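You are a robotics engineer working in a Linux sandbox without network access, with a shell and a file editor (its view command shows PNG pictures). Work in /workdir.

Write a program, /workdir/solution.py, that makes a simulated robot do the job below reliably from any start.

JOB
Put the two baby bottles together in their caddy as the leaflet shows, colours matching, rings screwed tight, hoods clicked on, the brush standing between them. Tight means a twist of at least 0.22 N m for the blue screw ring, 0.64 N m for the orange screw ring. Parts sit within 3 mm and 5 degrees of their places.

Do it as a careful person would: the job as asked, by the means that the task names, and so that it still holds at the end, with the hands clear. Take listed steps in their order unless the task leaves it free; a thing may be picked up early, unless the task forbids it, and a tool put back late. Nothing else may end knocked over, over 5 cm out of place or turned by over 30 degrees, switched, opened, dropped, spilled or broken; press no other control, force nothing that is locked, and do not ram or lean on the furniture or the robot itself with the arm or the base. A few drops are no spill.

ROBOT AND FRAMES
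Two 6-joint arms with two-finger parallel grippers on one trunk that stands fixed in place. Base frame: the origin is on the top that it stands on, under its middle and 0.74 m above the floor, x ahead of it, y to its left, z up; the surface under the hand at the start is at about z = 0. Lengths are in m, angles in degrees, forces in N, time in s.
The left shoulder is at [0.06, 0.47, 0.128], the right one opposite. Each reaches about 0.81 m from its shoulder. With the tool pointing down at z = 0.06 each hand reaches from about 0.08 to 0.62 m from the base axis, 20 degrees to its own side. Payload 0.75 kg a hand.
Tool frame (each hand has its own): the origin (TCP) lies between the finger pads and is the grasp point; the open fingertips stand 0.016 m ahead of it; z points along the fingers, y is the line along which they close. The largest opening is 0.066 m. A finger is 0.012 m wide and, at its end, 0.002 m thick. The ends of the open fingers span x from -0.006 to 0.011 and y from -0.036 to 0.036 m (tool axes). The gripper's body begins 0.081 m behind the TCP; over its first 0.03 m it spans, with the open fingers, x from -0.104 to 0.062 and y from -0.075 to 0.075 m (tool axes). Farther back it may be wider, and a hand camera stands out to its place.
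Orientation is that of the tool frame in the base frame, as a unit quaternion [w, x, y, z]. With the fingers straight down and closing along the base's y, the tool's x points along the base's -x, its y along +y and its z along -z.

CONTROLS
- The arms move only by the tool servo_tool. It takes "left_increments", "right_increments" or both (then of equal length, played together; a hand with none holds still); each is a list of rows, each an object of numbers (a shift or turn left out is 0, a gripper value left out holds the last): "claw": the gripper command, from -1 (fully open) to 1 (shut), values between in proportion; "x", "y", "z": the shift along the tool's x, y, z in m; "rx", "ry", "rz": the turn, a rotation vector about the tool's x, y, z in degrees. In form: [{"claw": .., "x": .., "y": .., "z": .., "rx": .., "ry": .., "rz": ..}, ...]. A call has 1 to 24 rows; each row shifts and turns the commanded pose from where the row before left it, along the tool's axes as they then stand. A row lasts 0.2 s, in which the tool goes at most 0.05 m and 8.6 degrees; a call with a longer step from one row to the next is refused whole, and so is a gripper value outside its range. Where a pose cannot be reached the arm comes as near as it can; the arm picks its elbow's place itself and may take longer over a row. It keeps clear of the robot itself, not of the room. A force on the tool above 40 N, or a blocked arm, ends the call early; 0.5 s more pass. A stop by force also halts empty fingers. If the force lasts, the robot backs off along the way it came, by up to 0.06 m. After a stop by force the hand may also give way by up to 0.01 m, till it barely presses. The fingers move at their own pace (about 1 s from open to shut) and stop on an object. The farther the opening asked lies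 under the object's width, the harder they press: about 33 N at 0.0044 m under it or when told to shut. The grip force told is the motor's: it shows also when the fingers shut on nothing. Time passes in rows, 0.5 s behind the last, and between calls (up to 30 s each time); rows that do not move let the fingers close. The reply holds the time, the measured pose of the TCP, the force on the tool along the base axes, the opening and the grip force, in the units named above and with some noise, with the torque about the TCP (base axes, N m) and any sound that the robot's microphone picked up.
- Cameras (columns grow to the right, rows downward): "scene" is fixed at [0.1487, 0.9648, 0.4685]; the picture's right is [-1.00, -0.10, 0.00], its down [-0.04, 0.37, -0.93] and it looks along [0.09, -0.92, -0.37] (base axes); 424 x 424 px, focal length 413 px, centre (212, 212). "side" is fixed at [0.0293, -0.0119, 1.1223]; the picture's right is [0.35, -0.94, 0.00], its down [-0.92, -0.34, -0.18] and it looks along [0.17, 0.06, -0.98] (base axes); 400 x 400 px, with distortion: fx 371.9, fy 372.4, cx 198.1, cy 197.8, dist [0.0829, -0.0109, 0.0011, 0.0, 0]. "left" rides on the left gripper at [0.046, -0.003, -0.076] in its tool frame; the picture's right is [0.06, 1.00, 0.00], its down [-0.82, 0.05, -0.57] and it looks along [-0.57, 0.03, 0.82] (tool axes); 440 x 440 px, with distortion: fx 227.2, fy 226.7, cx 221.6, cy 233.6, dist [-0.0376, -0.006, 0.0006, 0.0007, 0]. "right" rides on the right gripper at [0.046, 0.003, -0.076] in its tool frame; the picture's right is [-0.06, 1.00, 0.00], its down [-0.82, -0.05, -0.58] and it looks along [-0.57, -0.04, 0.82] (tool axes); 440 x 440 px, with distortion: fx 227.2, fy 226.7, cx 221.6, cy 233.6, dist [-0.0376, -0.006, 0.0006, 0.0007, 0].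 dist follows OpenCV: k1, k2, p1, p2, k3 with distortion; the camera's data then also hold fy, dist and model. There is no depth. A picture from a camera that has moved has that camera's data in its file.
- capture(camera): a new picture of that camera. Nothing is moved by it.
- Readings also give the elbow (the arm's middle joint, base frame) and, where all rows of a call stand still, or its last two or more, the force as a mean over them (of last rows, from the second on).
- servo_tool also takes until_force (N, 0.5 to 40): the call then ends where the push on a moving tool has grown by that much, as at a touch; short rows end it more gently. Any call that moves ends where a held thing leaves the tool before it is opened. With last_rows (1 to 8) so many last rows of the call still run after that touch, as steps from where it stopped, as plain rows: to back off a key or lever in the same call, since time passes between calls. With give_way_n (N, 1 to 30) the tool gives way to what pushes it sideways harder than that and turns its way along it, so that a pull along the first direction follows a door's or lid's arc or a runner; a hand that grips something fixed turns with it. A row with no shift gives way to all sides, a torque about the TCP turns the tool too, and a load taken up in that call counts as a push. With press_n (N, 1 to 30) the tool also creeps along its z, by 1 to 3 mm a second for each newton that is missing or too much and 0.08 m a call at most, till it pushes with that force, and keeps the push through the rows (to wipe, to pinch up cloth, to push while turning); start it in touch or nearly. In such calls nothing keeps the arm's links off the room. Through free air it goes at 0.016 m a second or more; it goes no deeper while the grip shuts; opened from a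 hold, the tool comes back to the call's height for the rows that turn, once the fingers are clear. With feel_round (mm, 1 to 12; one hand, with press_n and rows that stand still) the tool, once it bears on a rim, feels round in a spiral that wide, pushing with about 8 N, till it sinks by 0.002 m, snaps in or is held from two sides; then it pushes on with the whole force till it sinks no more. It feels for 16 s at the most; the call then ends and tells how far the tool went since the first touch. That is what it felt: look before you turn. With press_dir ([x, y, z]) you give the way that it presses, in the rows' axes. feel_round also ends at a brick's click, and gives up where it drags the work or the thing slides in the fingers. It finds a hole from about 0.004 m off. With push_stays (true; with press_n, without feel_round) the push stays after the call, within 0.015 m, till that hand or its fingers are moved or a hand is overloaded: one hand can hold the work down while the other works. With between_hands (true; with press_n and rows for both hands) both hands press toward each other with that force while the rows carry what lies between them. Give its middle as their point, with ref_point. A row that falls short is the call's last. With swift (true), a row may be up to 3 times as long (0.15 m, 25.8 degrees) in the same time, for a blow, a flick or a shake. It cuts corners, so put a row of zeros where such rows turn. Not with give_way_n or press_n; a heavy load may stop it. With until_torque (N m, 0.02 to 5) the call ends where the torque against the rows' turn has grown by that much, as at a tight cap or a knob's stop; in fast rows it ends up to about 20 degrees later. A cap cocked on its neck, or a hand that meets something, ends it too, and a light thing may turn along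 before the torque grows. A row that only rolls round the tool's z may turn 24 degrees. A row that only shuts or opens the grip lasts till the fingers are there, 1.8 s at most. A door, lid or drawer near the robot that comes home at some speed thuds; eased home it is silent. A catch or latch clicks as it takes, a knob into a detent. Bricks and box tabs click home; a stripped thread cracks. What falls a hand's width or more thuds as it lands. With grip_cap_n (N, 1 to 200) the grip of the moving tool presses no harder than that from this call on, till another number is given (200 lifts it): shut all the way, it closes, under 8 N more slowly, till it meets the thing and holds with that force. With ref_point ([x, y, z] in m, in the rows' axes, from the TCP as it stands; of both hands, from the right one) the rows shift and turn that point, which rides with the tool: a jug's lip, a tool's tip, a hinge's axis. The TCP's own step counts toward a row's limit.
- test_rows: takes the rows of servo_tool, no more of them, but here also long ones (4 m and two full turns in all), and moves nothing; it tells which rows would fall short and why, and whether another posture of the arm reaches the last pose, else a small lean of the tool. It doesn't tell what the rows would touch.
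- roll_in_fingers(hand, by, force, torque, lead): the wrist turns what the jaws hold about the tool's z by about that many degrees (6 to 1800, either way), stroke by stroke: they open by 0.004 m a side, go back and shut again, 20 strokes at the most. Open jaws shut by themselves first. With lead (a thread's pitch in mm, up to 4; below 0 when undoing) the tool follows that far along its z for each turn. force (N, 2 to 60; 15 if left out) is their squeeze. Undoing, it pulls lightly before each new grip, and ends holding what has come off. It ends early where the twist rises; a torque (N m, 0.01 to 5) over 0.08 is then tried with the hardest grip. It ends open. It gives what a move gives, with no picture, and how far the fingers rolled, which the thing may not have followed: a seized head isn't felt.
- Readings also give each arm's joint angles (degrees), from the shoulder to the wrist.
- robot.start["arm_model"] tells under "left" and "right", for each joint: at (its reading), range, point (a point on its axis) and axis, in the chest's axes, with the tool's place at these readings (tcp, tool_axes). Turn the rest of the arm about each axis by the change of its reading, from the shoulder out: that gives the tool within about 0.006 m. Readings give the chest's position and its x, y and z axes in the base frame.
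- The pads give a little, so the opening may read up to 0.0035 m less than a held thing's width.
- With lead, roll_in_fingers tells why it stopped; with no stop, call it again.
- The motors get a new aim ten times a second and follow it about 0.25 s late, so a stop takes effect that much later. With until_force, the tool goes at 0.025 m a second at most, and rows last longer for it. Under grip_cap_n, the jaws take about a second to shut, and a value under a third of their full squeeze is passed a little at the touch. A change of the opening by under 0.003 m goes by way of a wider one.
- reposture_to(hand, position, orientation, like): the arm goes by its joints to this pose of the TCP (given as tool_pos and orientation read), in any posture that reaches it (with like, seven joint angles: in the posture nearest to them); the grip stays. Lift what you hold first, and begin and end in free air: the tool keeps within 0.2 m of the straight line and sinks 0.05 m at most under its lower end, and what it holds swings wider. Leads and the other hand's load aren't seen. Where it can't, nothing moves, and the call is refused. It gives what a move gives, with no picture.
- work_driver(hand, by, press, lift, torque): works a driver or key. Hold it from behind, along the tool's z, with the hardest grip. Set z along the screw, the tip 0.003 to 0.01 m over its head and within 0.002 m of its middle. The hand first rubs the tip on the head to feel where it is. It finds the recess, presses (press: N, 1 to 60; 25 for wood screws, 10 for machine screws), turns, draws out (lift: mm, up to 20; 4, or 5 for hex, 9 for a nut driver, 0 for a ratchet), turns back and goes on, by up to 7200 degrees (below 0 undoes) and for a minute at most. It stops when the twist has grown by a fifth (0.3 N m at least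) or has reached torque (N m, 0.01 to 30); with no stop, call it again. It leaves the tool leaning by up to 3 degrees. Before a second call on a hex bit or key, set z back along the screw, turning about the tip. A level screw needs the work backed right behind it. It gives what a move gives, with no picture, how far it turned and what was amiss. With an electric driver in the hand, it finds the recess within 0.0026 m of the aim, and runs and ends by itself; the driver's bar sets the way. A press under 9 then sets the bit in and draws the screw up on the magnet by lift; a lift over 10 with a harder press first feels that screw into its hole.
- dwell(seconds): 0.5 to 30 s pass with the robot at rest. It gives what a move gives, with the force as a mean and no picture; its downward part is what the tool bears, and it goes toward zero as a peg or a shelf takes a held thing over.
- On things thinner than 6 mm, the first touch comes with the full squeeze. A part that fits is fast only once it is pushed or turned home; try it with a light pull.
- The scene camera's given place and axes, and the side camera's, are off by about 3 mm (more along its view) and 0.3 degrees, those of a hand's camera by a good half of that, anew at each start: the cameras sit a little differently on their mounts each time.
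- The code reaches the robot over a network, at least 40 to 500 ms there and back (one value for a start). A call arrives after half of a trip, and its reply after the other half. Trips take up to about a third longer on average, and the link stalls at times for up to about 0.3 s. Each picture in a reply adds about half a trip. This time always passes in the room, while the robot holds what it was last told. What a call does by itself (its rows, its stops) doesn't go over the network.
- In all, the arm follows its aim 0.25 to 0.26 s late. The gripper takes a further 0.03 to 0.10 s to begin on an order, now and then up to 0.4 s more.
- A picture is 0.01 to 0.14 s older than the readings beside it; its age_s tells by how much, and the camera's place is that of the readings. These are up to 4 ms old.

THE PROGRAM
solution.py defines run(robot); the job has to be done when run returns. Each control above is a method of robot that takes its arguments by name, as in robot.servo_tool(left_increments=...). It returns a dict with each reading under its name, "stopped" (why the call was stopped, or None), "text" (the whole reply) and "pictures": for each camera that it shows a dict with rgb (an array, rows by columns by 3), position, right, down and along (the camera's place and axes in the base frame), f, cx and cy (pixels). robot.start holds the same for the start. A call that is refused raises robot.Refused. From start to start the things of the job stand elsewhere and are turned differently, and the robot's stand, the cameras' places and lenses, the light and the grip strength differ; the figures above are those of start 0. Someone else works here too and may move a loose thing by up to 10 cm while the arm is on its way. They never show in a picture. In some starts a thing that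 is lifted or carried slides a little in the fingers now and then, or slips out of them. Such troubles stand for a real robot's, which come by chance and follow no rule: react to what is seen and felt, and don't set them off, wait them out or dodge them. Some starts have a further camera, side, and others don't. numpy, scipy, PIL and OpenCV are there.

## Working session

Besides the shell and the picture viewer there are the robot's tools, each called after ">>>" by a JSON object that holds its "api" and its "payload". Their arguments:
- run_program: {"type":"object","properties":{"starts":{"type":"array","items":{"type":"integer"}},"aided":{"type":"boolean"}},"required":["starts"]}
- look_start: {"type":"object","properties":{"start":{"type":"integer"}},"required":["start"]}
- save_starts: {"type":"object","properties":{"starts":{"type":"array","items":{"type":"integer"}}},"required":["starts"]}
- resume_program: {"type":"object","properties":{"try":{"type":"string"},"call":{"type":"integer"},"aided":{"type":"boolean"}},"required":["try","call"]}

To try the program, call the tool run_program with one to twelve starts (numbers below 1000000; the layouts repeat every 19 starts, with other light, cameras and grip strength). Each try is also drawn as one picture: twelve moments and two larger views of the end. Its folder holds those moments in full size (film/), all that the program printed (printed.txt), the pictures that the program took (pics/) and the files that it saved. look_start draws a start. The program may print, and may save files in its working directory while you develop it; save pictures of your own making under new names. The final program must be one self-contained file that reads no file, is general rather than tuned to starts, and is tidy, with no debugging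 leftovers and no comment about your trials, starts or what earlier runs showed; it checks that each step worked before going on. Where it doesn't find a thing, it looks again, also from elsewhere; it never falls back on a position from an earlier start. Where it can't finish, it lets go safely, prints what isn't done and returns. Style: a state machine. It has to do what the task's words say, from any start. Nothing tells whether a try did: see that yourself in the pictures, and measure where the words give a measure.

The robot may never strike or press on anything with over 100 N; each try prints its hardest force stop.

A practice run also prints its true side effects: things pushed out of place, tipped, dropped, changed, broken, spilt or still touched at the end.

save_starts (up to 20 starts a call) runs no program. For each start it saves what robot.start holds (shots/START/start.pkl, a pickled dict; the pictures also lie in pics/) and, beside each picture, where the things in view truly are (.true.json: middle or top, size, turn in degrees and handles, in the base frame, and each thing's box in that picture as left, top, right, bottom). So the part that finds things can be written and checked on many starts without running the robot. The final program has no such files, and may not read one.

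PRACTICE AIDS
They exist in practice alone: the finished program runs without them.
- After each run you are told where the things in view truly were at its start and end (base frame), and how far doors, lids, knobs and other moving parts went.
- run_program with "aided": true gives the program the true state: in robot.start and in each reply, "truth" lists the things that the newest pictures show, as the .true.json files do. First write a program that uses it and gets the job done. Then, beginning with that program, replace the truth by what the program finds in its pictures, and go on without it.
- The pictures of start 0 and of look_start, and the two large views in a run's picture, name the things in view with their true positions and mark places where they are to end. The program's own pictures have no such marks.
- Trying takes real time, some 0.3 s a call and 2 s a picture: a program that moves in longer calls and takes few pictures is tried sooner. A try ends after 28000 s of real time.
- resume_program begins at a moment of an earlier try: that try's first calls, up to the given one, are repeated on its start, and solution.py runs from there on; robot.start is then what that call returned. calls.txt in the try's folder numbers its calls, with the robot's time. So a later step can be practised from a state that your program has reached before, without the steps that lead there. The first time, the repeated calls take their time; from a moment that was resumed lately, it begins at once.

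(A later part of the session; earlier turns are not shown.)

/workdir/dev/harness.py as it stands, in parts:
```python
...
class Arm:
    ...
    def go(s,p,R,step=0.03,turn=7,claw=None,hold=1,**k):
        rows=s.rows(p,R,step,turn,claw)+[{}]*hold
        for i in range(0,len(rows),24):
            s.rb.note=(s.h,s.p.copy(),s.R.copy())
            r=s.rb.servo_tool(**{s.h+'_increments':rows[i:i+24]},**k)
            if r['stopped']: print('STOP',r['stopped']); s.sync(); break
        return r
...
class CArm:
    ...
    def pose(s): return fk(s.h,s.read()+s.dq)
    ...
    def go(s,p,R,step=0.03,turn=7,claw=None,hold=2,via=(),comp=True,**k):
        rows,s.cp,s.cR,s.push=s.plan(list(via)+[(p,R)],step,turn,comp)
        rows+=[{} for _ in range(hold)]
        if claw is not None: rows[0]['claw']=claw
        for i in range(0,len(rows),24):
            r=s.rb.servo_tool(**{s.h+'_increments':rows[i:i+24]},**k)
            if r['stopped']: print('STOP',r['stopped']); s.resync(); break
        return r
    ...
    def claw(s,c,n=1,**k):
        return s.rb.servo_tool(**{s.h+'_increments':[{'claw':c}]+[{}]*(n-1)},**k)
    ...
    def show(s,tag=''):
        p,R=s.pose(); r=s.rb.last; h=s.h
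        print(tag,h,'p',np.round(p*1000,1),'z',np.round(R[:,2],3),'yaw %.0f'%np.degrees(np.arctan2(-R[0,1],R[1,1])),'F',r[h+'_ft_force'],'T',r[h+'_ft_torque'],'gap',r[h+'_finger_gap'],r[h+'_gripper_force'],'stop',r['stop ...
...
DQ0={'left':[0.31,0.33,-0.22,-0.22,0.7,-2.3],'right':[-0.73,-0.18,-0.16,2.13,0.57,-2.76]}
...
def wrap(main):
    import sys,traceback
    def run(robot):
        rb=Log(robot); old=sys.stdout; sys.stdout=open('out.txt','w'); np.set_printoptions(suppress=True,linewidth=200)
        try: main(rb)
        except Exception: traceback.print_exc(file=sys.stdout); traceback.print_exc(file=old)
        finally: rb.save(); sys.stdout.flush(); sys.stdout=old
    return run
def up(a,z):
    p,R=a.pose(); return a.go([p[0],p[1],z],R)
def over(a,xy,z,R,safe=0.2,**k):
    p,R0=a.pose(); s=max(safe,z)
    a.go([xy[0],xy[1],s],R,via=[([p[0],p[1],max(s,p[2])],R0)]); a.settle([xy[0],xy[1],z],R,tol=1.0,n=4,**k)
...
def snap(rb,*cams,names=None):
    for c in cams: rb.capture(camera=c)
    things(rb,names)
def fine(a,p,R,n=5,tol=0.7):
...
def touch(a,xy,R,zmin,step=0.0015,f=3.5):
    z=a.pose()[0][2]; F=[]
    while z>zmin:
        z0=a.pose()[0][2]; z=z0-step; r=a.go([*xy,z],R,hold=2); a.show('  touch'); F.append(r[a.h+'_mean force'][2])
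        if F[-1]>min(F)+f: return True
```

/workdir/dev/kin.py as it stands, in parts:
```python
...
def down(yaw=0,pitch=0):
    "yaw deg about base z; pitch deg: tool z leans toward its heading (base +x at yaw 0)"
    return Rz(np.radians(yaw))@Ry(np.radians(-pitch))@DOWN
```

```bash
cd /workdir; cat dev/vis.py; cat dev/t3.py; cat dev/t5.py; cat dev/mont.py; cat runs/010_start0/calls.txt | cut -c1-150 | head -170
```

```text
import numpy as np, cv2
from kin import *
class Cam:
    def __init__(s,pic,R=None,t=None):
        s.pic=pic; s.fx=pic['f']; s.fy=pic.get('fy',pic['f']); s.cx=pic['cx']; s.cy=pic['cy']
        s.dist=np.array(pic.get('dist',np.zeros(5)),float)
        if R is None:
            U,_,V=np.linalg.svd(np.array([pic['right'],pic['down'],pic['along']],float).T); R=U@V; t=np.array(pic['position'],float)
        s.R=R; s.t=t
    def proj(s,P):
        c=(np.asarray(P)-s.t)@s.R; z=np.maximum(c[...,2],1e-3); x=c[...,0]/z; y=c[...,1]/z
        k1,k2,p1,p2,k3=s.dist; r2=np.minimum(x*x+y*y,3.0); f=1+r2*(k1+r2*(k2+r2*k3))
        return np.stack([s.fx*(x*f+2*p1*x*y+p2*(r2+2*x*x))+s.cx, s.fy*(y*f+p1*(r2+2*y*y)+2*p2*x*y)+s.cy],-1)
    def ray(s,uv):
        K=np.array([[s.fx,0,s.cx],[0,s.fy,s.cy],[0,0,1]])
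        n=cv2.undistortPointsIter(np.asarray(uv,float).reshape(-1,1,2),K,s.dist,None,None,(3,30,1e-9)).reshape(-1,2)
        d=np.c_[n,np.ones(len(n))]@s.R.T
        return d/np.linalg.norm(d,axis=1,keepdims=True)
def sample(im,uv):
    uv=np.asarray(uv,np.float32); sh=uv.shape[:-1]; m=uv.reshape(sh[0],-1,2)
    return cv2.remap(im,m,None,cv2.INTER_CUBIC,borderMode=cv2.BORDER_REPLICATE).reshape(*sh,-1)
MOUNT={'left':(rv(np.radians([-28.102,-26.452,83.623])),np.array([.0459,-.0027,-.076])),'right':(rv(np.radians([-26.9,-28.524,90.215])),np.array([.0459,.0027,-.076]))}
CAL0={'left':([0.31,0.33,-0.22,-0.22,0.7,-2.3],[-.21,0,0],[-.06,-1.03,.16]),'right':([-0.73,-0.18,-0.16,2.13,0.57,-2.76],[-.18,-.14,0],[.33,-.54,1.8])}
def calcam(pic,h,last,cal=None):
    dq,mr,mt=(cal or CAL0)[h]; c=Cam(pic); Rm,tm=MOUNT[h]; R=c.R@Rm.T; q=ik(h,c.t-R@tm,R,joints(last,h))
    p,R=fk(h,q+np.radians(dq)); R2=R@rv(np.radians(mr)); c=Cam(pic,R2@Rm,p+R2@tm+R@np.array(mt)/1000); c.tool=(p,R); return c
from vis import *; from mont import *
from scipy.optimize import least_squares
import sys
def circle(c,r,n):
    a=np.arange(n)*2*np.pi/n; u=np.c_[np.cos(a),np.sin(a),0*a]
    return np.array(c)+r*u,u
def model(g):
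    s,ro,ri,rh,hl,hw=g
    P=[];N=[];K=[]
    for sx in(1,-1):
        p,u=circle([sx*s,0,.03],ro,60); P.append(p);N.append(u);K+=[0]*60
        p,u=circle([sx*s,0,.03],ri,60); P.append(p);N.append(-u);K+=[1]*60
    p,u=circle([0,0,.03],rh,16); P.append(p);N.append(u);K+=[2]*16
    for sy in(1,-1):
        x=np.linspace(-.105,.105,50); P.append(np.c_[x,0*x+sy*hw,0*x+.03]); N.append(np.tile([0,-sy,0],(50,1)));K+=[3]*50
        y=np.linspace(-.038,.038,20); P.append(np.c_[0*y+sy*hl,y,0*y+.03]); N.append(np.tile([-sy,0,0],(20,1)));K+=[3]*20
    return np.vstack(P),np.vstack(N).astype(float),np.array(K)   # N points to the white
def normals(c,P,N):
    uv=c.proj(P); T=np.cross([0,0,1],N); t=c.proj(P+T*1e-4)-uv; t/=np.linalg.norm(t,axis=1,keepdims=True)
    n=np.c_[-t[:,1],t[:,0]]; sg=np.sign(((c.proj(P+N*1e-4)-uv)*n).sum(1)); return uv,n*sg[:,None]
def find(im,mask,uv,n,L):
    s=np.arange(-L,L+.01,.25); pr=sample(im,uv[:,None]+s[None,:,None]*n[:,None])[...,0]
    g=pr[:,4:]-pr[:,:-4]; s=s[2:-2]; k=np.argmax(g*np.exp(-.5*(s/(1.5*L))**2),1); ok=(k>0)&(k<len(s)-1); k=np.clip(k,1,len(s)-2); i=np.arange(len(k))
    a,b,c=g[i,k-1],g[i,k],g[i,k+1]; d=s[k]+.25*np.clip(.5*(a-c)/(a-2*b+c-1e-9),-1,1)
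    e=uv+d[:,None]*n; ok&=(b>10)&(e>3).all(1)&(e<436).all(1); ij=np.clip(e.astype(int),0,439); ok&=~mask[ij[:,1],ij[:,0]]
    return e,ok
def fitimg(pic,mask,Rc,C,g):
    c0=Cam(pic); P,N,K=model(g); P=P@Rc.T+C; N=N@Rc.T
    im=pic['rgb'].min(2).astype(np.float32); gx=cv2.Sobel(cv2.GaussianBlur(im,(0,0),1.2),5,1,0)/8; gy=cv2.Sobel(cv2.GaussianBlur(im,(0,0),1.2),5,0,1)/8; gx[mask]=0; gy[mask]=0
    best=(-1,)
    for roll in(-4,-2,0,2,4):
        c=Cam(pic,c0.R@Rz(np.radians(roll)),c0.t); uv,n=normals(c,P[::2],N[::2]); d=np.stack(np.meshgrid(np.arange(-30,31),np.arange(-30,31)),-1).reshape(-1,2)
        q=np.round(uv[None]+d[:,None]).astype(int); ins=((q>=0)&(q<440)).all(-1); q=np.clip(q,0,439)
        sc=(np.clip(gx[q[...,1],q[...,0]]*n[:,0]+gy[q[...,1],q[...,0]]*n[:,1],-10,10)*ins).mean(1); k=sc.argmax()
        if sc[k]>best[0]: best=(sc[k],uv,d[k])
    mk=lambda x:Cam(pic,rv(x[:3])@c0.R,c0.t+x[3:])
    x=least_squares(lambda x:np.r_[(mk(x).proj(P[::2])-best[1]-best[2]).ravel(),x[:3]/.05*5,x[3:]/.01*5],np.zeros(6)).x
    for L in(4,3,2,1.5,1.5):
        uv,n=normals(mk(x),P,N); e,ok=find(im,mask,uv,n,L)
        if ok.sum()<40: return None
        res=least_squares(lambda x:np.r_[((mk(x).proj(P[ok])-e[ok])*n[ok]).sum(1),x[:3]/.05*.3,x[3:]/.02*.3],x,loss='cauchy',f_scale=L/6); x=res.x
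    return dict(x=x,e=e,n=n,ok=ok,res=res.fun[:-6],K=K,c0=c0,pic=pic)
if __name__=='__main__':
  g=np.array([.068,.0375,.032,.009,.11,.042]); ALL={}
  for it in range(2):
    obs=[]
    for run in['004_start0','004_start1','004_start7']:
        PP=pics(run)
        for h in['left','right']:
            Q=[p for p in PP if p[1]==h]; mask=cv2.dilate((np.median([p[2]['rgb'].max(2) for p in Q],0)<45).astype(np.uint8),np.ones((7,7)))>0
            for p in Q:
                t=[t for t in p[4]['truth'] if 'caddy' in t['name']]
                if not t: continue
                t=t[0]; Rc=Rz(np.radians(t['yaw'])); C=np.array(t['centre'])*[1,1,0]
                o=fitimg(p[2],mask,Rc,C,g)
                if o: o.update(run=run,h=h,Rc=Rc,C=C,last=p[3],i=p[0]); obs.append(o)
    good=[o for o in obs if o['ok'].sum()>300 and np.median(np.abs(o['res']))<.35][:30]
    def f(v):
        gg=np.r_[v[:5],v[5]]; gg[4]=.11; P,N,K=model(gg); out=[]
        for i,o in enumerate(good):
            x=v[6+6*i:12+6*i]; c=Cam(o['pic'],rv(x[:3])@o['c0'].R,o['c0'].t+x[3:]); ok=o['ok']
            out.append(((c.proj(P[ok]@o['Rc'].T+o['C'])-o['e'][ok])*o['n'][ok]).sum(1))
        return np.concatenate(out)
    v=least_squares(f,np.r_[g,np.concatenate([o['x'] for o in good])],loss='cauchy',f_scale=.3,x_scale=.01,max_nfev=15).x; g=v[:6]; print(len(good),np.round(g*1000,2))
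  for o in obs:
    if o['ok'].sum()>250: print(o['run'],o['h'],o['i'],o['ok'].sum(),'med %.2f'%np.median(np.abs(o['res'])),'rot',np.round(np.degrees(o['x'][:3]),1),'t',np.round(o['x'][3:]*1000,1))
  pickle.dump((g,obs),open('/tmp/obs.pkl','wb'))
from t3 import *
np.set_printoptions(suppress=True,linewidth=200,precision=2)
g,obs=pickle.load(open('/tmp/obs.pkl','rb')); P,N,K=model(g)
def qof(o):
    # joints from the camera's place (4 decimals)
    r=o['last'];h=o['h']; return ik(h,np.array(r[h+'_tool_pos']),Rq(r[h+'_orientation']))
for run in sorted({o['run'] for o in obs}):
  for h in['left','right']:
    O=[o for o in obs if o['run']==run and o['h']==h and o['ok'].sum()>200 and np.median(np.abs(o['res']))<.25]
    for o in O:
        o['q']=qof(o); p,R=fk(h,o['q']); o['rel']=(R.T@o['c0'].R,R.T@(o['c0'].t-p)); o['tr']=(p,R)
    Rm=Rot.from_matrix([o['rel'][0] for o in O]).mean().as_matrix(); tm=np.mean([o['rel'][1] for o in O],0)
    print(run,h,len(O),'mount',tm*1000,'sd',np.std([o['rel'][1] for o in O],0)*1000)
    for o in O:
        p,R=o['c0'].t-o['c0'].R@Rm.T@tm,o['c0'].R@Rm.T; o['q']=ik(h,p,R)
    def res(v,use):
        out=[]
        for o in O:
            q=o['q']; dq=np.zeros(6)
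            if 'j' in use: dq=dq+v[6:12]
            if 'g' in use:
                p,R,ax,pt=fk(h,q,True); cm=[(pt[1]+pt[2])/2,(pt[2]+pt[3])/2,pt[3]+R[:,2]*.08]; m=[.8,.9,1.0]
                tq=np.array([0]+[sum(np.cross(cm[k]-pt[j],[0,0,-9.8*m[k]])@ax[j] for k in range(min(j-1,2),3)) for j in range(1,6)])
                dq=dq+v[15:21]*tq
            p,R=fk(h,q+dq); c=Cam(o['pic'],R@rv(v[:3])@Rm,p+R@(rv(v[:3])@tm+v[3:6])); ok=o['ok']
            W=P[ok]@(Rz(v[14])@o['Rc']).T+o['C']+[v[12],v[13],0]
            out.append(((c.proj(W)-o['e'][ok])*o['n'][ok]).sum(1))
        return out
    for use in['t','tj','tjg']:
        pri=np.r_[[.1]*3,[.01]*3,[.03]*6,.0005,.0005,.006,[.005]*6]
        s=least_squares(lambda v:np.r_[np.concatenate(res(v,use)),v/pri],np.zeros(21),loss='soft_l1',x_scale=pri); v=s.x
        print('  ',use,'rot',np.degrees(v[:3]),'t',v[3:6]*1000,'dq',np.degrees(v[6:12]),'comp',np.degrees(v[15:21]),'rms',np.array([1.48*np.median(np.abs(r)) for r in res(v,use)]).round(1))
    print('   elbow', [tuple(np.round(Rz(-o['q'][0])@(np.array(o['last'][h+'_elbow'])-fk(h,o['q'],True)[3][2])*1000,1).tolist()) for o in O[:6]])
import sys,cv2,numpy as np,pickle
def mont(ims,cols,size=None,out='/workdir/v/a.png',labels=None):
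    o=[]
    for i,im in enumerate(ims):
        im=np.ascontiguousarray(im)
        if size: im=cv2.resize(im,(size,int(size*im.shape[0]/im.shape[1])),interpolation=cv2.INTER_CUBIC)
        else: im=im.copy()
        if labels is not None: cv2.putText(im,str(labels[i]),(4,16),0,0.55,(255,255,0),1,cv2.LINE_AA)
        o.append(im)
    while len(o)%cols: o.append(np.zeros_like(o[0]))
    cv2.imwrite(out,np.vstack([np.hstack(o[i:i+cols]) for i in range(0,len(o),cols)])[...,::-1])
def pics(run):
    log=pickle.load(open(f'/workdir/runs/{run}/log.pkl','rb')); out=[]; last=log[0][2]
    for i,(n,k,r,note) in enumerate(log):
        if 'left_tool_pos' in r: last=r
        if n=='capture': out.append((i,k['camera'],r['pictures'][k['camera']],last,r))
    return out
if __name__=='__main__':
    P=pics(sys.argv[1]); idx=eval(sys.argv[2]) if len(sys.argv)>2 else range(len(P))
    cols=int(sys.argv[3]) if len(sys.argv)>3 else 4; size=int(sys.argv[4]) if len(sys.argv)>4 else 440
    mont([P[i][2]['rgb'][::-1,::-1] if P[i][1] in('left','right') else P[i][2]['rgb'] for i in idx],cols,size,labels=[f'{i} c{P[i][0]} {P[i][1]}' for i in idx])
1 3.0 s servo_tool
2 5.5 s servo_tool
3 6.7 s servo_tool
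4 7.5 s servo_tool
5 8.6 s servo_tool
6 9.4 s servo_tool
7 10.3 s servo_tool
8 11.2 s servo_tool
9 12.8 s servo_tool
10 13.0 s capture
11 14.2 s servo_tool
12 14.4 s capture
13 16.5 s servo_tool
14 17.3 s servo_tool
15 18.1 s servo_tool
16 19.0 s servo_tool
17 19.9 s servo_tool
18 20.8 s servo_tool
19 20.9 s capture
20 21.2 s capture
21 22.3 s servo_tool
22 23.1 s servo_tool
23 23.9 s servo_tool
24 24.8 s servo_tool
25 25.7 s servo_tool
26 26.5 s servo_tool
27 27.4 s servo_tool
28 27.4 s capture
29 28.8 s servo_tool
30 30.0 s servo_tool
31 30.2 s capture
32 30.4 s capture
33 33.5 s servo_tool
34 34.7 s servo_tool
35 36.0 s servo_tool
36 36.1 s capture
37 37.5 s servo_tool
38 38.5 s servo_tool
39 39.6 s servo_tool
40 40.6 s servo_tool
41 42.4 s servo_tool
42 42.5 s capture
43 45.3 s servo_tool
44 47.3 s servo_tool
45 48.6 s servo_tool
46 49.8 s servo_tool
47 51.1 s servo_tool
48 51.2 s capture
49 51.5 s capture
50 53.2 s servo_tool
51 54.5 s servo_tool
52 55.5 s servo_tool
53 56.6 s servo_tool
54 57.8 s servo_tool
55 59.1 s servo_tool
56 60.3 s servo_tool
57 61.6 s servo_tool
58 62.8 s servo_tool
59 64.1 s servo_tool
60 64.2 s capture
61 64.5 s capture
62 65.8 s servo_tool
63 67.0 s servo_tool
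64 68.5 s servo_tool
65 68.6 s capture
66 68.9 s capture
67 72.0 s servo_tool
68 74.1 s servo_tool
69 76.1 s servo_tool
70 77.4 s servo_tool
71 78.8 s servo_tool
72 80.3 s servo_tool
73 81.3 s servo_tool
74 82.4 s servo_tool
75 83.4 s servo_tool
76 84.5 s servo_tool
77 85.5 s servo_tool
78 86.8 s servo_tool
79 86.9 s capture
80 90.2 s servo_tool
81 92.3 s servo_tool
82 93.5 s servo_tool
83 94.8 s servo_tool
84 96.0 s servo_tool
85 97.3 s servo_tool
86 97.4 s capture
87 97.6 s capture
88 99.0 s servo_tool
89 100.2 s servo_tool
90 101.3 s servo_tool
91 102.3 s servo_tool
92 103.4 s servo_tool
93 104.5 s servo_tool
94 105.6 s servo_tool
95 106.9 s servo_tool
96 108.1 s servo_tool
97 109.4 s servo_tool
98 110.6 s servo_tool
99 111.9 s servo_tool
100 112.0 s capture
101 112.2 s capture
102 113.6 s servo_tool
103 115.4 s servo_tool
104 116.9 s servo_tool
105 117.0 s capture
106 117.2 s capture
107 120.0 s servo_tool
108 122.7 s servo_tool
109 124.8 s servo_tool
110 126.0 s servo_tool
111 127.5 s servo_tool
112 128.7 s servo_tool
113 130.0 s servo_tool
114 131.4 s servo_tool
115 132.9 s servo_tool
116 133.9 s servo_tool
117 135.0 s servo_tool
118 136.0 s servo_tool
119 137.1 s servo_tool
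120 138.1 s servo_tool
121 139.7 s servo_tool
122 139.8 s capture
123 144.2 s servo_tool
124 145.4 s servo_tool
125 146.7 s servo_tool
126 147.9 s servo_tool
127 149.2 s servo_tool
128 150.4 s servo_tool
129 150.6 s capture
130 150.8 s capture
131 152.3 s servo_tool
132 153.6 s servo_tool
133 154.7 s servo_tool
134 155.7 s servo_tool
135 156.8 s servo_tool
136 157.8 s servo_tool
137 158.9 s servo_tool
138 160.2 s servo_tool
139 161.4 s servo_tool
140 162.8 s servo_tool
141 164.0 s servo_tool
142 165.3 s servo_tool
143 166.6 s servo_tool
144 167.8 s servo_tool
145 169.1 s servo_tool
146 170.3 s servo_tool
147 171.6 s servo_tool
148 171.7 s capture
149 171.9 s capture
```

View /workdir/start0/pics/000_scene.png

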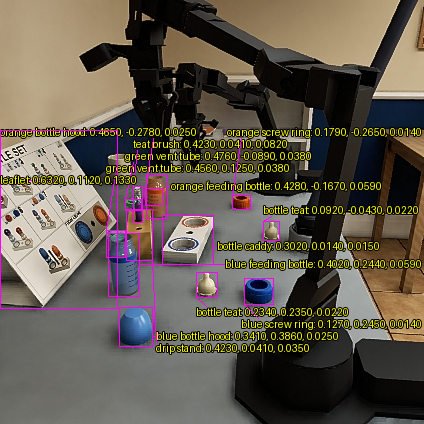

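```bash
cd /workdir; cat runs/010_start0/out.txt | cut -c1-260; ls runs/010_start0 runs/010_start0/film; python -c "
import json
for t in json.load(open('shots/0/pics/000_side.true.json')): print(t)
" | cut -c1-400
```

```text
fine right [[0.4, -1.1, 4.6], [0.9, -0.1, 4.9], [0.1, 0.1, -0.1]]
grip right p [475.4 -89.7  76.2] z [-0.007 -0.006 -1.   ] yaw 0 F [-0.5, -1.6, 1.0] T [-0.08, 0.01, 0.01] gap 0.041 33.0 stop None []
   T green vent tube [0.456, 0.125, 0.038] yaw 84.0 tilt 0 [0.0, 0.075]
   T green vent tube [0.476, -0.09, 0.038] yaw -93.0 tilt 1 [0.0, 0.076]
 right p [ 368.7 -129.5  216.7] z [ 0.003  0.005 -1.   ] yaw 0 F [3.2, 3.0, 1.2] T [0.06, -0.02, 0.06] gap 0.041 33.1 stop None []
settle right [1.3, 2.7, 1.0] [[-0.8, 0.5, -0.3], [-0.0, 0.1, 0.1]]
   T green vent tube [0.456, 0.125, 0.038] yaw 84.0 tilt 0 [0.0, 0.075]
   T green vent tube [0.298, -0.054, 0.177] yaw -93.0 tilt 2 [0.139, 0.215]
fine right [[0.4, -0.5, 2.4], [0.8, -0.3, -0.3], [0.3, -0.2, -0.4]]
  touch right p [297.3 -53.8 145.3] z [-0.002  0.002 -1.   ] yaw -0 F [-0.2, 0.6, 0.2] T [-0.03, -0.01, 0.0] gap 0.041 33.5 stop None []
  touch right p [296.8 -52.9 145.2] z [-0.     0.004 -1.   ] yaw -0 F [-0.2, 0.5, 0.4] T [0.03, 0.01, 0.03] gap 0.041 32.9 stop None []
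  touch right p [296.3 -53.8 143.4] z [-0.003 -0.    -1.   ] yaw 0 F [1.8, 1.4, 0.6] T [0.0, 0.04, 0.03] gap 0.041 32.7 stop None []
  touch right p [298.  -54.2 142.9] z [ 0.007 -0.003 -1.   ] yaw 0 F [0.3, 0.2, 0.6] T [-0.03, 0.02, 0.0] gap 0.041 33.0 stop None []
  touch right p [297.3 -53.4 142.4] z [ 0.002  0.004 -1.   ] yaw 0 F [0.1, 0.5, 3.5] T [-0.12, 0.0, -0.05] gap 0.041 32.9 stop None []
  touch right p [297.1 -53.5 142.3] z [-0.     0.004 -1.   ] yaw -0 F [0.2, -2.0, 5.6] T [-0.12, -0.11, 0.02] gap 0.041 32.9 stop None []
   T green vent tube [0.456, 0.125, 0.038] yaw 84.0 tilt 0 [0.0, 0.075]
   T green vent tube [0.299, -0.054, 0.105] yaw -93.0 tilt 2 [0.066, 0.143]
 right p [298.  -52.7 142.5] z [-0.003 -0.004 -1.   ] yaw -0 F [-1.0, -1.3, 3.2] T [-0.05, 0.06, -0.09] gap 0.041 33.0 stop None []
open right p [298.9 -52.7 142.4] z [ 0.001 -0.002 -1.   ] yaw -0 F [-0.6, -0.7, -0.1] T [-0.05, 0.07, -0.05] gap 0.0657 0.0 stop None []
   T green vent tube [0.456, 0.125, 0.038] yaw 84.0 tilt 0 [0.0, 0.075]
   T green vent tube [0.297, -0.053, 0.102] yaw -94.0 tilt 0 [0.064, 0.139]
settle left [5.9, 0.6] [[0.6, 0.2, -0.2], [-0.0, -0.1, -0.0]]
fine left [[-0.4, 1.5, 2.8], [-1.8, 0.4, 0.3], [0.6, -0.7, -0.0], [0.4, 0.7, -1.0], [-0.6, 1.3, -1.0]]
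grip left p [234.4 234.   20.4] z [ 0.09  -0.194 -0.977] yaw -65 F [0.1, -0.8, -0.1] T [0.01, 0.01, -0.02] gap 0.0327 33.5 stop None []
   T bottle teat [0.235, 0.235, 0.022] yaw -97.0 tilt 0 [0.0, 0.044]
   T bottle teat [0.092, -0.043, 0.022] yaw -161.0 tilt 0 [0.0, 0.044]
STOP stopped in row 13 (left hand): the held thing left the tool; the commanded pose is now the measured one
settle left [2.0, 1.1, 3.3, 2.1] [[-0.3, -1.1, 2.4], [-0.3, -0.2, -0.3]]
   T bottle teat [0.252, 0.175, 0.022] yaw -90.0 tilt 0 [0.0, 0.044]
   T bottle teat [0.092, -0.043, 0.022] yaw -161.0 tilt 0 [0.0, 0.044]
fine left [[1.1, -0.8, 2.2], [1.1, 0.0, 0.6], [-0.6, 0.5, -0.1], [-0.8, 1.2, 0.9], [0.6, -1.1, 1.1]]
  touch left p [297.4 -53.6 162.7] z [ 0.091 -0.194 -0.977] yaw -65 F [-2.3, 5.0, -1.2] T [-0.04, -0.05, -0.03] gap 0.0002 25.7 stop None []
  touch left p [297.  -54.6 163.7] z [ 0.093 -0.192 -0.977] yaw -65 F [-2.5, 6.4, -1.9] T [-0.03, -0.04, -0.08] gap 0.0002 25.7 stop None []
  touch left p [295.7 -54.1 161.1] z [ 0.082 -0.186 -0.979] yaw -65 F [-0.3, 1.8, 0.3] T [-0.06, -0.04, 0.05] gap 0.0002 26.1 stop None []
  touch left p [297.6 -53.7 157.2] z [ 0.084 -0.182 -0.98 ] yaw -65 F [1.1, -3.3, 0.7] T [-0.02, 0.0, -0.03] gap 0.0002 26.0 stop None []
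  touch left p [298.  -53.3 156.5] z [ 0.091 -0.192 -0.977] yaw -64 F [0.7, -3.1, 0.6] T [-0.04, -0.04, 0.03] gap 0.0002 25.6 stop None []
   T green vent tube [0.456, 0.125, 0.038] yaw 84.0 tilt 0 [0.0, 0.075]
   T bottle teat [0.252, 0.175, 0.022] yaw -90.0 tilt 0 [0.0, 0.044]
   T green vent tube [0.297, -0.053, 0.102] yaw -94.0 tilt 0 [0.064, 0.139]
   T bottle teat [0.092, -0.043, 0.022] yaw -161.0 tilt 0 [0.0, 0.044]
open left p [297.1 -53.1 159.3] z [ 0.088 -0.189 -0.978] yaw -65 F [-1.5, 4.0, -1.2] T [0.01, 0.0, 0.06] gap 0.066 0.0 stop None []
   T green vent tube [0.456, 0.125, 0.038] yaw 84.0 tilt 0 [0.0, 0.075]
   T bottle teat [0.252, 0.175, 0.022] yaw -90.0 tilt 0 [0.0, 0.044]
   T green vent tube [0.297, -0.053, 0.102] yaw -94.0 tilt 0 [0.064, 0.139]
   T bottle teat [0.092, -0.043, 0.022] yaw -161.0 tilt 0 [0.0, 0.044]
settle right [2.9, 2.4, 2.7, 2.4] [[1.1, 0.6, -1.8], [-0.2, 0.1, 0.1]]
fine right [[-1.0, -0.6, 3.0], [-0.1, -1.2, -0.0], [-1.1, -1.0, -0.2], [1.9, -0.1, -0.9], [-0.5, 0.8, -0.8]]
grip right p [ 178.5 -266.2   18. ] z [-0.001  0.005 -1.   ] yaw 30 F [-0.1, 0.9, 2.6] T [0.14, -0.06, -0.02] gap 0.0534 33.0 stop None []
   T orange screw ring [0.179, -0.267, 0.014] yaw -73.0 tilt 0 [0.0, 0.028]
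settle right [1.8, 3.5, 1.1, 1.2] [[0.5, -0.5, 0.4], [0.2, -0.1, -0.0]]
   T orange screw ring [0.299, -0.056, 0.201] yaw -73.0 tilt 0 [0.187, 0.216]
fine right [[0.5, 0.7, 6.3], [0.1, -0.7, -2.9], [-1.1, -0.0, -0.6], [0.2, 1.7, 2.1], [0.7, -0.5, -0.9]]
  touch right p [297.1 -52.9 162.8] z [-0.007  0.003 -1.   ] yaw 30 F [0.4, 0.3, 1.3] T [-0.04, -0.01, 0.04] gap 0.0534 32.6 stop None []
  touch right p [298.  -53.8 159. ] z [ 0.002 -0.001 -1.   ] yaw 30 F [2.3, 3.8, 2.2] T [0.01, 0.02, 0.01] gap 0.0534 33.5 stop None []
  touch right p [296.7 -53.7 153.6] z [ 0.  0. -1.] yaw 30 F [2.2, 4.1, 0.7] T [-0.02, -0.01, 0.0] gap 0.0534 33.0 stop None []
  touch right p [296.6 -53.7 151.7] z [-0.002 -0.    -1.   ] yaw 30 F [0.5, -0.2, -0.4] T [-0.04, 0.0, -0.02] gap 0.0534 33.1 stop None []
  touch right p [298.  -53.4 150.8] z [-0.     0.002 -1.   ] yaw 30 F [-0.3, -0.1, 0.2] T [0.02, 0.02, -0.01] gap 0.0534 33.0 stop None []
  touch right p [298.4 -53.3 148.2] z [ 0.002  0.003 -1.   ] yaw 30 F [0.4, 0.8, 1.4] T [-0.04, 0.1, -0.01] gap 0.0534 32.8 stop None []
  touch right p [297.  -55.2 141.5] z [-0.003 -0.004 -1.   ] yaw 30 F [1.3, 1.7, 0.5] T [-0.05, 0.02, 0.04] gap 0.0534 32.7 stop None []
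  touch right p [296.7 -54.4 140.4] z [ 0.001 -0.002 -1.   ] yaw 30 F [0.8, 1.1, 1.1] T [-0.03, 0.0, -0.01] gap 0.0534 33.0 stop None []
  touch right p [297.3 -53.1 139.7] z [ 0.001  0.007 -1.   ] yaw 30 F [-0.2, 0.8, 1.6] T [-0.03, 0.0, 0.07] gap 0.0534 33.2 stop None []
  touch right p [296.9 -52.7 138.3] z [ 0.003  0.007 -1.   ] yaw 30 F [-0.7, -0.6, 7.0] T [0.09, 0.2, 0.02] gap 0.0534 32.8 stop None []
   T green vent tube [0.456, 0.125, 0.038] yaw 84.0 tilt 0 [0.0, 0.075]
   T bottle teat [0.252, 0.175, 0.022] yaw -90.0 tilt 0 [0.0, 0.044]
   T orange feeding bottle [0.298, -0.054, 0.067] yaw 156.0 tilt 0 [0.008, 0.126]
   T green vent tube [0.298, -0.055, 0.101] yaw -93.0 tilt 0 [0.064, 0.139]
   T bottle teat [0.092, -0.043, 0.022] yaw -161.0 tilt 0 [0.0, 0.044]
   T orange screw ring [0.298, -0.054, 0.134] yaw -73.0 tilt 0 [0.12, 0.148]
   T orange bottle hood [0.465, -0.278, 0.025] yaw 5.0 tilt 0 [0.0, 0.05]
runs/010_start0:
calls.txt
film
film.png
log.pkl
out.txt
pics
printed.txt
solution.py

runs/010_start0/film:
00_30s.png
01_42s.png
02_55s.png
03_66s.png
04_77s.png
05_90s.png
06_101s.png
07_114s.png
08_128s.png
09_144s.png
10_161s.png
11_172s.png
time_s
things
```

```bash
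cd /workdir; cat >> dev/harness.py <<'EOF'
def where(rb,name,near):
    for n,k,r,_ in rb.log[::-1]:
        if 'truth' in r:
            c=[t for t in r['truth'] if name in t['name']]
            if c: return min(c,key=lambda t:np.hypot(t['centre'][0]-near[0],t['centre'][1]-near[1]))
EOF
cat > solution.py <<'EOF'
import sys; sys.path.insert(0,'/workdir/dev')
from harness import *
OW=(0.2973,-0.0538); BW=(0.3067,0.0818)
def main(rb):
    L,R=[CArm(rb,h,DQ0[h]) for h in ['left','right']]
    xy=(0.234,0.235); D=down(-65,0)
    for k in range(3):
        over(L,xy,0.07,D,safe=0.2); fine(L,[*xy,0.021],D); L.claw(1); L.show('grip'); snap(rb,'left',names=['e teat'])
        up(L,0.18); L.show('up'); snap(rb,'left',names=['e teat'])
        L.go([0.28,0.05,0.18],D); L.show('carry'); snap(rb,'left','side',names=['e teat'])
        if rb.last['left_finger_gap']>0.02: break
        L.claw(-1); xy=where(rb,'e teat',xy)['centre'][:2]
    D=down(-65,8)
    over(L,OW,0.175,D,safe=0.18); snap(rb,'right','left',names=['e teat'])
    fine(L,[*OW,0.164],D); touch(L,OW,D,0.148); snap(rb,'right','left',names=['e teat','tube'])
    L.go([*OW,L.pose()[0][2]+0.0005],D); L.claw(-1); L.show('open'); up(L,0.22); snap(rb,'right','left',names=['e teat','tube'])
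    L.go([0.2,0.16,0.22],down(-65,40))
    xy=(0.179,-0.265); D=down(30)
    over(R,xy,0.06,D,safe=0.21); fine(R,[*xy,0.021],D); R.claw(1); R.show('grip'); snap(rb,'right',names=['orange sc'])
    over(R,OW,0.215,D,safe=0.215); snap(rb,'right','left',names=['orange sc'])
    fine(R,[*OW,0.175],D); touch(R,OW,D,0.125,step=0.003); snap(rb,'right','left',names=['e teat','tube','orange'])
run=wrap(main)
EOF
```

```text
(no output)
```

>>> {"api": "resume_program", "payload": {"try": "010_start0", "call": 67, "aided": true}}

```text
start 0: the program ran to its end; ended at 114 s after 36 calls; force stops 0; side effects: none; picture: runs/011_start0/film.png
truly, at the start (base frame, m): bottle caddy middle [0.302, 0.014, 0.015], turned -94.0 degrees; blue feeding bottle middle [0.402, 0.244, 0.059], turned -108.0 degrees; green vent tube middle [0.456, 0.125, 0.038], turned 84.0 degrees; bottle teat middle [0.234, 0.235, 0.022], turned -96.0 degrees; orange feeding bottle middle [0.428, -0.167, 0.059], turned 155.0 degrees; green vent tube middle [0.476, -0.089, 0.038], turned -93.0 degrees; bottle teat middle [0.092, -0.043, 0.022], turned -161.0 degrees; teat brush middle [0.423, 0.041, 0.082], turned -76.0 degrees; blue screw ring middle [0.127, 0.245, 0.014], turned 82.0 degrees; blue bottle hood middle [0.341, 0.386, 0.025], turned -40.0 degrees; orange screw ring middle [0.179, -0.265, 0.014], turned -74.0 degrees; orange bottle hood middle [0.465, -0.278, 0.025], turned 5.0 degrees; drip stand middle [0.423, 0.041, 0.035], turned -76.0 degrees; leaflet middle [0.632, 0.112, 0.133], turned -92.0 degrees
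truly, at the end (base frame, m): bottle caddy middle [0.302, 0.014, 0.015], turned -94.0 degrees; blue feeding bottle middle [0.402, 0.244, 0.059], turned -108.0 degrees; green vent tube middle [0.456, 0.125, 0.038], turned 84.0 degrees; bottle teat middle [0.298, -0.061, 0.159], turned -96.0 degrees; orange feeding bottle middle [0.297, -0.054, 0.067], turned 156.0 degrees; green vent tube middle [0.296, -0.055, 0.102], turned -94.0 degrees; bottle teat middle [0.092, -0.043, 0.022], turned -161.0 degrees; teat brush middle [0.423, 0.041, 0.082], turned -76.0 degrees; blue screw ring middle [0.127, 0.245, 0.014], turned 82.0 degrees; blue bottle hood middle [0.341, 0.386, 0.025], turned -40.0 degrees; orange screw ring middle [0.179, -0.265, 0.014], turned -74.0 degrees; orange bottle hood middle [0.465, -0.278, 0.025], turned 5.0 degrees; drip stand middle [0.423, 0.041, 0.035], turned -76.0 degrees; leaflet middle [0.632, 0.112, 0.133], turned -92.0 degrees
Traceback (most recent call last):
  File "/workdir/dev/harness.py", line 112, in run
    try: main(rb)
         ~~~~^^^^
  File "solution.py", line 16, in main
    L.go([*OW,L.pose()[0][2]+0.0005],D); L.claw(-1); L.show('open'); up(L,0.22); snap(rb,'right','left',names=['e teat','tube'])
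                                                                     ~~^^^^^^^^
  File "/workdir/dev/harness.py", line 117, in up
    p,R=a.pose(); return a.go([p[0],p[1],z],R)
                         ~~~~^^^^^^^^^^^^^^^^^
  File "/workdir/dev/harness.py", line 71, in go
    rows,s.cp,s.cR,s.push=s.plan(list(via)+[(p,R)],step,turn,comp)
                          ~~~~~~^^^^^^^^^^^^^^^^^^^^^^^^^^^^^^^^^^
  File "/workdir/dev/harness.py", line 63, in plan
    assert ok(qn),('unreachable',p,qn)
           ~~^^^^
AssertionError: ('unreachable', array([ 0.2981469 , -0.05398062,  0.22      ]), None)
```

```bash
cd /workdir; cut -c1-200 runs/011_start0/out.txt; python dev/mont.py 011_start0 "range(0,8)" 4 440
```

```text
settle left [3.8, 1.3, 0.8] [[-0.4, 0.5, -0.5], [-0.1, -0.1, -0.1]]
fine left [[-1.6, -0.1, 3.5], [0.4, -0.5, -0.6]]
grip left p [234.4 234.8  19.8] z [ 0.004 -0.007 -1.   ] yaw -65 F [0.8, -0.2, 0.6] T [0.01, 0.03, -0.02] gap 0.0326 32.6 stop None []
   T bottle teat [0.235, 0.235, 0.022] yaw -96.0 tilt 0 [0.0, 0.044]
   T bottle teat [0.092, -0.043, 0.022] yaw -161.0 tilt 0 [0.0, 0.044]
up left p [234.  237.8 178.7] z [ 0.005 -0.009 -1.   ] yaw -65 F [-0.3, 0.1, -2.0] T [-0.05, -0.02, -0.02] gap 0.0326 33.3 stop None []
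   T bottle teat [0.234, 0.237, 0.181] yaw -96.0 tilt 0 [0.159, 0.203]
   T bottle teat [0.092, -0.043, 0.022] yaw -161.0 tilt 0 [0.0, 0.044]
carry left p [279.3  49.  176.3] z [ 0.001  0.013 -1.   ] yaw -65 F [-1.9, 3.7, -1.5] T [-0.06, 0.01, -0.02] gap 0.0326 33.0 stop None []
   T bottle teat [0.278, 0.048, 0.179] yaw -95.0 tilt 1 [0.156, 0.201]
   T bottle teat [0.092, -0.043, 0.022] yaw -161.0 tilt 0 [0.0, 0.044]
settle left [8.1, 5.0, 1.1, 5.4] [[0.2, -0.9, 1.0], [-0.5, -0.5, -0.3]]
   T bottle teat [0.296, -0.055, 0.178] yaw -96.0 tilt 8 [0.152, 0.204]
   T bottle teat [0.092, -0.043, 0.022] yaw -161.0 tilt 0 [0.0, 0.044]
fine left [[0.6, 2.0, -3.2], [0.3, -0.2, -1.3], [0.2, -0.4, 0.6]]
  touch left p [296.4 -54.6 164.6] z [ 0.057 -0.134 -0.989] yaw -65 F [0.2, -0.9, -1.5] T [-0.04, -0.03, 0.02] gap 0.0326 32.7 stop None []
  touch left p [297.8 -53.8 168.2] z [ 0.066 -0.132 -0.989] yaw -65 F [-2.7, 6.5, -3.0] T [-0.06, -0.03, -0.05] gap 0.0326 32.9 stop None []
  touch left p [297.  -55.4 167.8] z [ 0.061 -0.136 -0.989] yaw -65 F [1.0, -1.5, 1.2] T [0.07, 0.0, 0.0] gap 0.0326 32.6 stop None []
  touch left p [296.8 -52.4 165.6] z [ 0.058 -0.119 -0.991] yaw -65 F [-2.8, 5.6, -2.7] T [-0.06, -0.01, -0.08] gap 0.0326 33.3 stop None []
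  touch left p [296.8 -54.1 163.8] z [ 0.059 -0.125 -0.99 ] yaw -65 F [1.9, -4.5, 2.2] T [0.04, 0.01, 0.0] gap 0.0326 32.5 stop None []
  touch left p [297.3 -54.2 160.2] z [ 0.056 -0.125 -0.991] yaw -65 F [2.5, -6.8, 4.0] T [0.09, 0.03, 0.02] gap 0.0326 32.9 stop None []
   T green vent tube [0.456, 0.125, 0.038] yaw 84.0 tilt 0 [0.0, 0.075]
   T bottle teat [0.296, -0.055, 0.163] yaw -96.0 tilt 7 [0.137, 0.188]
   T green vent tube [0.297, -0.055, 0.102] yaw -94.0 tilt 0 [0.064, 0.139]
   T bottle teat [0.092, -0.043, 0.022] yaw -161.0 tilt 0 [0.0, 0.044]
open left p [298.1 -54.  159.4] z [ 0.061 -0.121 -0.991] yaw -65 F [2.5, -6.4, 1.5] T [0.05, 0.05, -0.05] gap 0.0657 0.0 stop None []
Traceback (most recent call last):
  File "/workdir/dev/harness.py", line 112, in run
    try: main(rb)
         ~~~~^^^^
  File "solution.py", line 16, in main
    L.go([*OW,L.pose()[0][2]+0.0005],D); L.claw(-1); L.show('open'); up(L,0.22); snap(rb,'right','left',names=['e teat','tube'])
                                                                     ~~^^^^^^^^
  File "/workdir/dev/harness.py", line 117, in up
    p,R=a.pose(); return a.go([p[0],p[1],z],R)
                         ~~~~^^^^^^^^^^^^^^^^^
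  File "/workdir/dev/harness.py", line 71, in go
    rows,s.cp,s.cR,s.push=s.plan(list(via)+[(p,R)],step,turn,comp)
                          ~~~~~~^^^^^^^^^^^^^^^^^^^^^^^^^^^^^^^^^^
  File "/workdir/dev/harness.py", line 63, in plan
    assert ok(qn),('unreachable',p,qn)
           ~~^^^^
AssertionError: ('unreachable', array([ 0.2981469 , -0.05398062,  0.22      ]), None)
```

View /workdir/v/a.png

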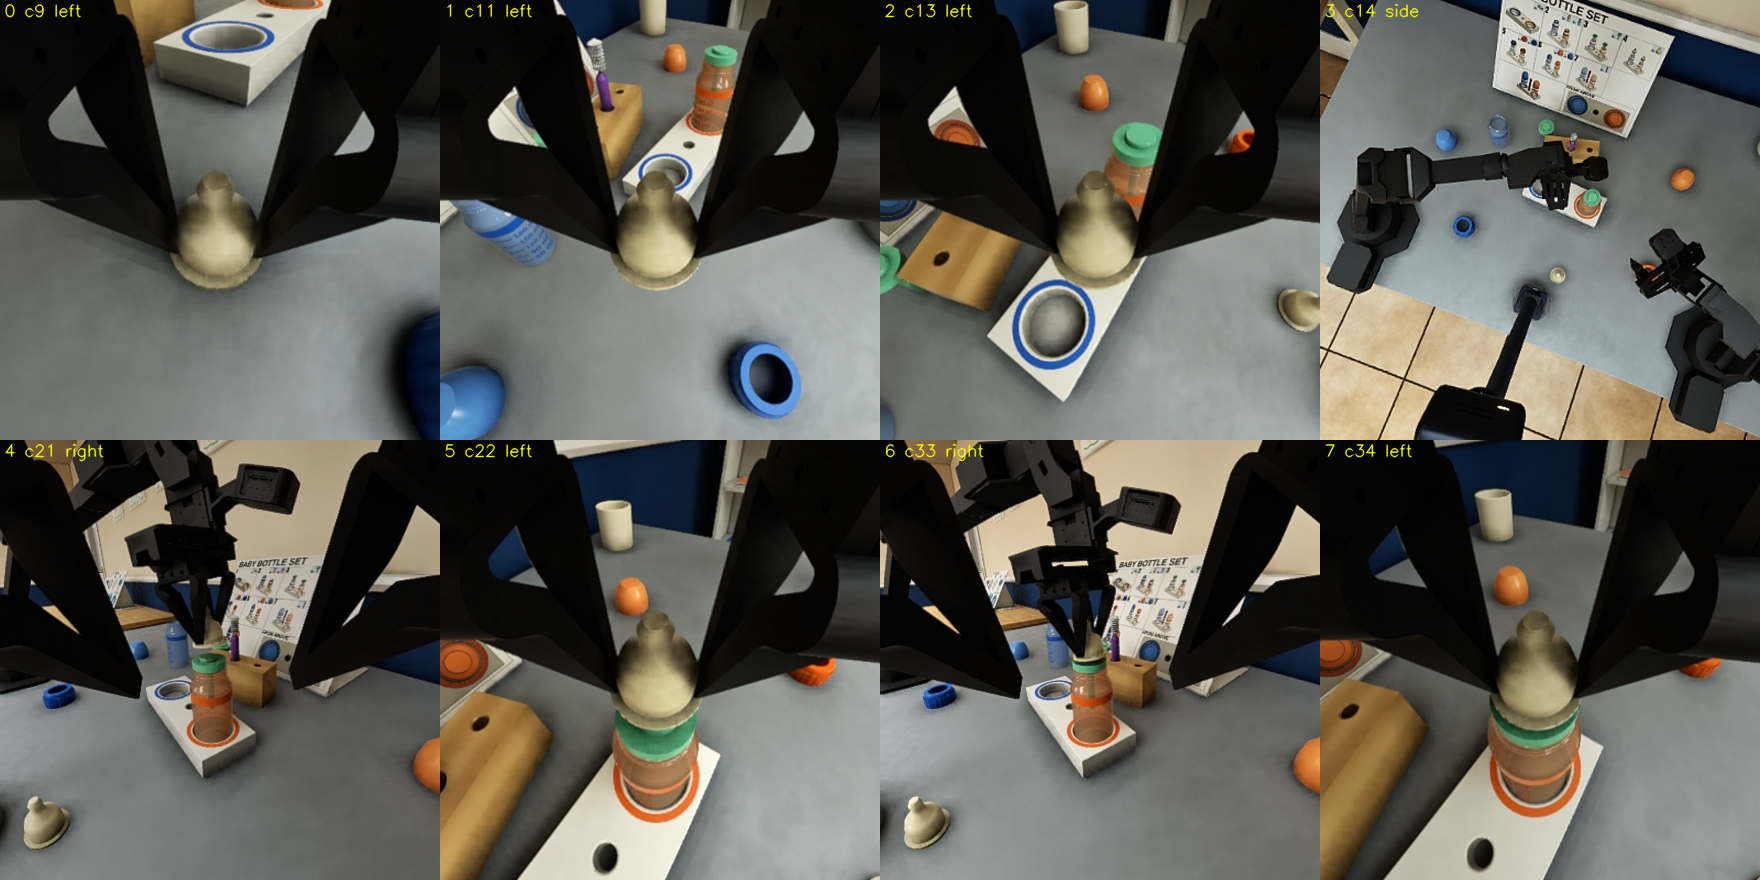

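```bash
cd /workdir; tail -3 runs/011_start0/calls.txt; cat > solution.py <<'EOF'
import sys; sys.path.insert(0,'/workdir/dev')
from harness import *
OW=(0.2973,-0.0538); BW=(0.3067,0.0818)
def main(rb):
    L,R=[CArm(rb,h,DQ0[h]) for h in ['left','right']]
    snap(rb,'right','left',names=['e teat','tube'])
    L.go([0.29,-0.04,0.215],down(-65,15)); L.go([0.2,0.16,0.22],down(-65,40))
    R.go([0.26,-0.11,0.14],down(55,70)); snap(rb,'right',names=['e teat','tube'])
    R.go([0.26,-0.11,0.19],down(55,30)); snap(rb,'right',names=['e teat','tube'])
run=wrap(main)
EOF
```

```text
101 111.0 s capture
102 112.3 s servo_tool
103 113.6 s servo_tool
```

>>> {"api": "resume_program", "payload": {"try": "011_start0", "call": 103, "aided": true}}

```text
start 0: the program ran to its end; ended at 122 s after 8 calls; force stops 0; side effects: none; picture: runs/012_start0/film.png
truly, at the start (base frame, m): bottle caddy middle [0.302, 0.014, 0.015], turned -94.0 degrees; blue feeding bottle middle [0.402, 0.244, 0.059], turned -108.0 degrees; green vent tube middle [0.456, 0.125, 0.038], turned 84.0 degrees; bottle teat middle [0.234, 0.235, 0.022], turned -96.0 degrees; orange feeding bottle middle [0.428, -0.167, 0.059], turned 155.0 degrees; green vent tube middle [0.476, -0.089, 0.038], turned -93.0 degrees; bottle teat middle [0.092, -0.043, 0.022], turned -161.0 degrees; teat brush middle [0.423, 0.041, 0.082], turned -76.0 degrees; blue screw ring middle [0.127, 0.245, 0.014], turned 82.0 degrees; blue bottle hood middle [0.341, 0.386, 0.025], turned -40.0 degrees; orange screw ring middle [0.179, -0.265, 0.014], turned -74.0 degrees; orange bottle hood middle [0.465, -0.278, 0.025], turned 5.0 degrees; drip stand middle [0.423, 0.041, 0.035], turned -76.0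 degrees; leaflet middle [0.632, 0.112, 0.133], turned -92.0 degrees
truly, at the end (base frame, m): bottle caddy middle [0.302, 0.014, 0.015], turned -94.0 degrees; blue feeding bottle middle [0.402, 0.244, 0.059], turned -108.0 degrees; green vent tube middle [0.456, 0.125, 0.038], turned 84.0 degrees; bottle teat middle [0.296, -0.06, 0.159], turned -100.0 degrees; orange feeding bottle middle [0.297, -0.054, 0.067], turned 156.0 degrees; green vent tube middle [0.298, -0.054, 0.102], turned -94.0 degrees; bottle teat middle [0.092, -0.043, 0.022], turned -161.0 degrees; teat brush middle [0.423, 0.041, 0.082], turned -76.0 degrees; blue screw ring middle [0.127, 0.245, 0.014], turned 82.0 degrees; blue bottle hood middle [0.341, 0.386, 0.025], turned -40.0 degrees; orange screw ring middle [0.179, -0.265, 0.014], turned -74.0 degrees; orange bottle hood middle [0.465, -0.278, 0.025], turned 5.0 degrees; drip stand middle [0.423, 0.041, 0.035], turned -76.0 degrees; leaflet middle [0.632, 0.112, 0.133], turned -92.0 degrees
```

```bash
cd /workdir; cut -c1-200 runs/012_start0/out.txt; python dev/mont.py 012_start0 "range(0,4)" 2 700
```

```text
   T green vent tube [0.456, 0.125, 0.038] yaw 84.0 tilt 0 [0.0, 0.075]
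   T bottle teat [0.296, -0.06, 0.159] yaw -100.0 tilt 8 [0.134, 0.184]
   T green vent tube [0.298, -0.054, 0.102] yaw -94.0 tilt 0 [0.064, 0.139]
   T bottle teat [0.092, -0.043, 0.022] yaw -161.0 tilt 0 [0.0, 0.044]
   T green vent tube [0.456, 0.125, 0.038] yaw 84.0 tilt 0 [0.0, 0.075]
   T bottle teat [0.296, -0.06, 0.159] yaw -100.0 tilt 8 [0.134, 0.184]
   T green vent tube [0.298, -0.054, 0.102] yaw -94.0 tilt 0 [0.064, 0.139]
   T bottle teat [0.092, -0.043, 0.022] yaw -161.0 tilt 0 [0.0, 0.044]
   T green vent tube [0.456, 0.125, 0.038] yaw 84.0 tilt 0 [0.0, 0.075]
   T bottle teat [0.296, -0.06, 0.159] yaw -100.0 tilt 8 [0.134, 0.184]
   T green vent tube [0.298, -0.054, 0.102] yaw -94.0 tilt 0 [0.064, 0.139]
   T bottle teat [0.092, -0.043, 0.022] yaw -161.0 tilt 0 [0.0, 0.044]
```

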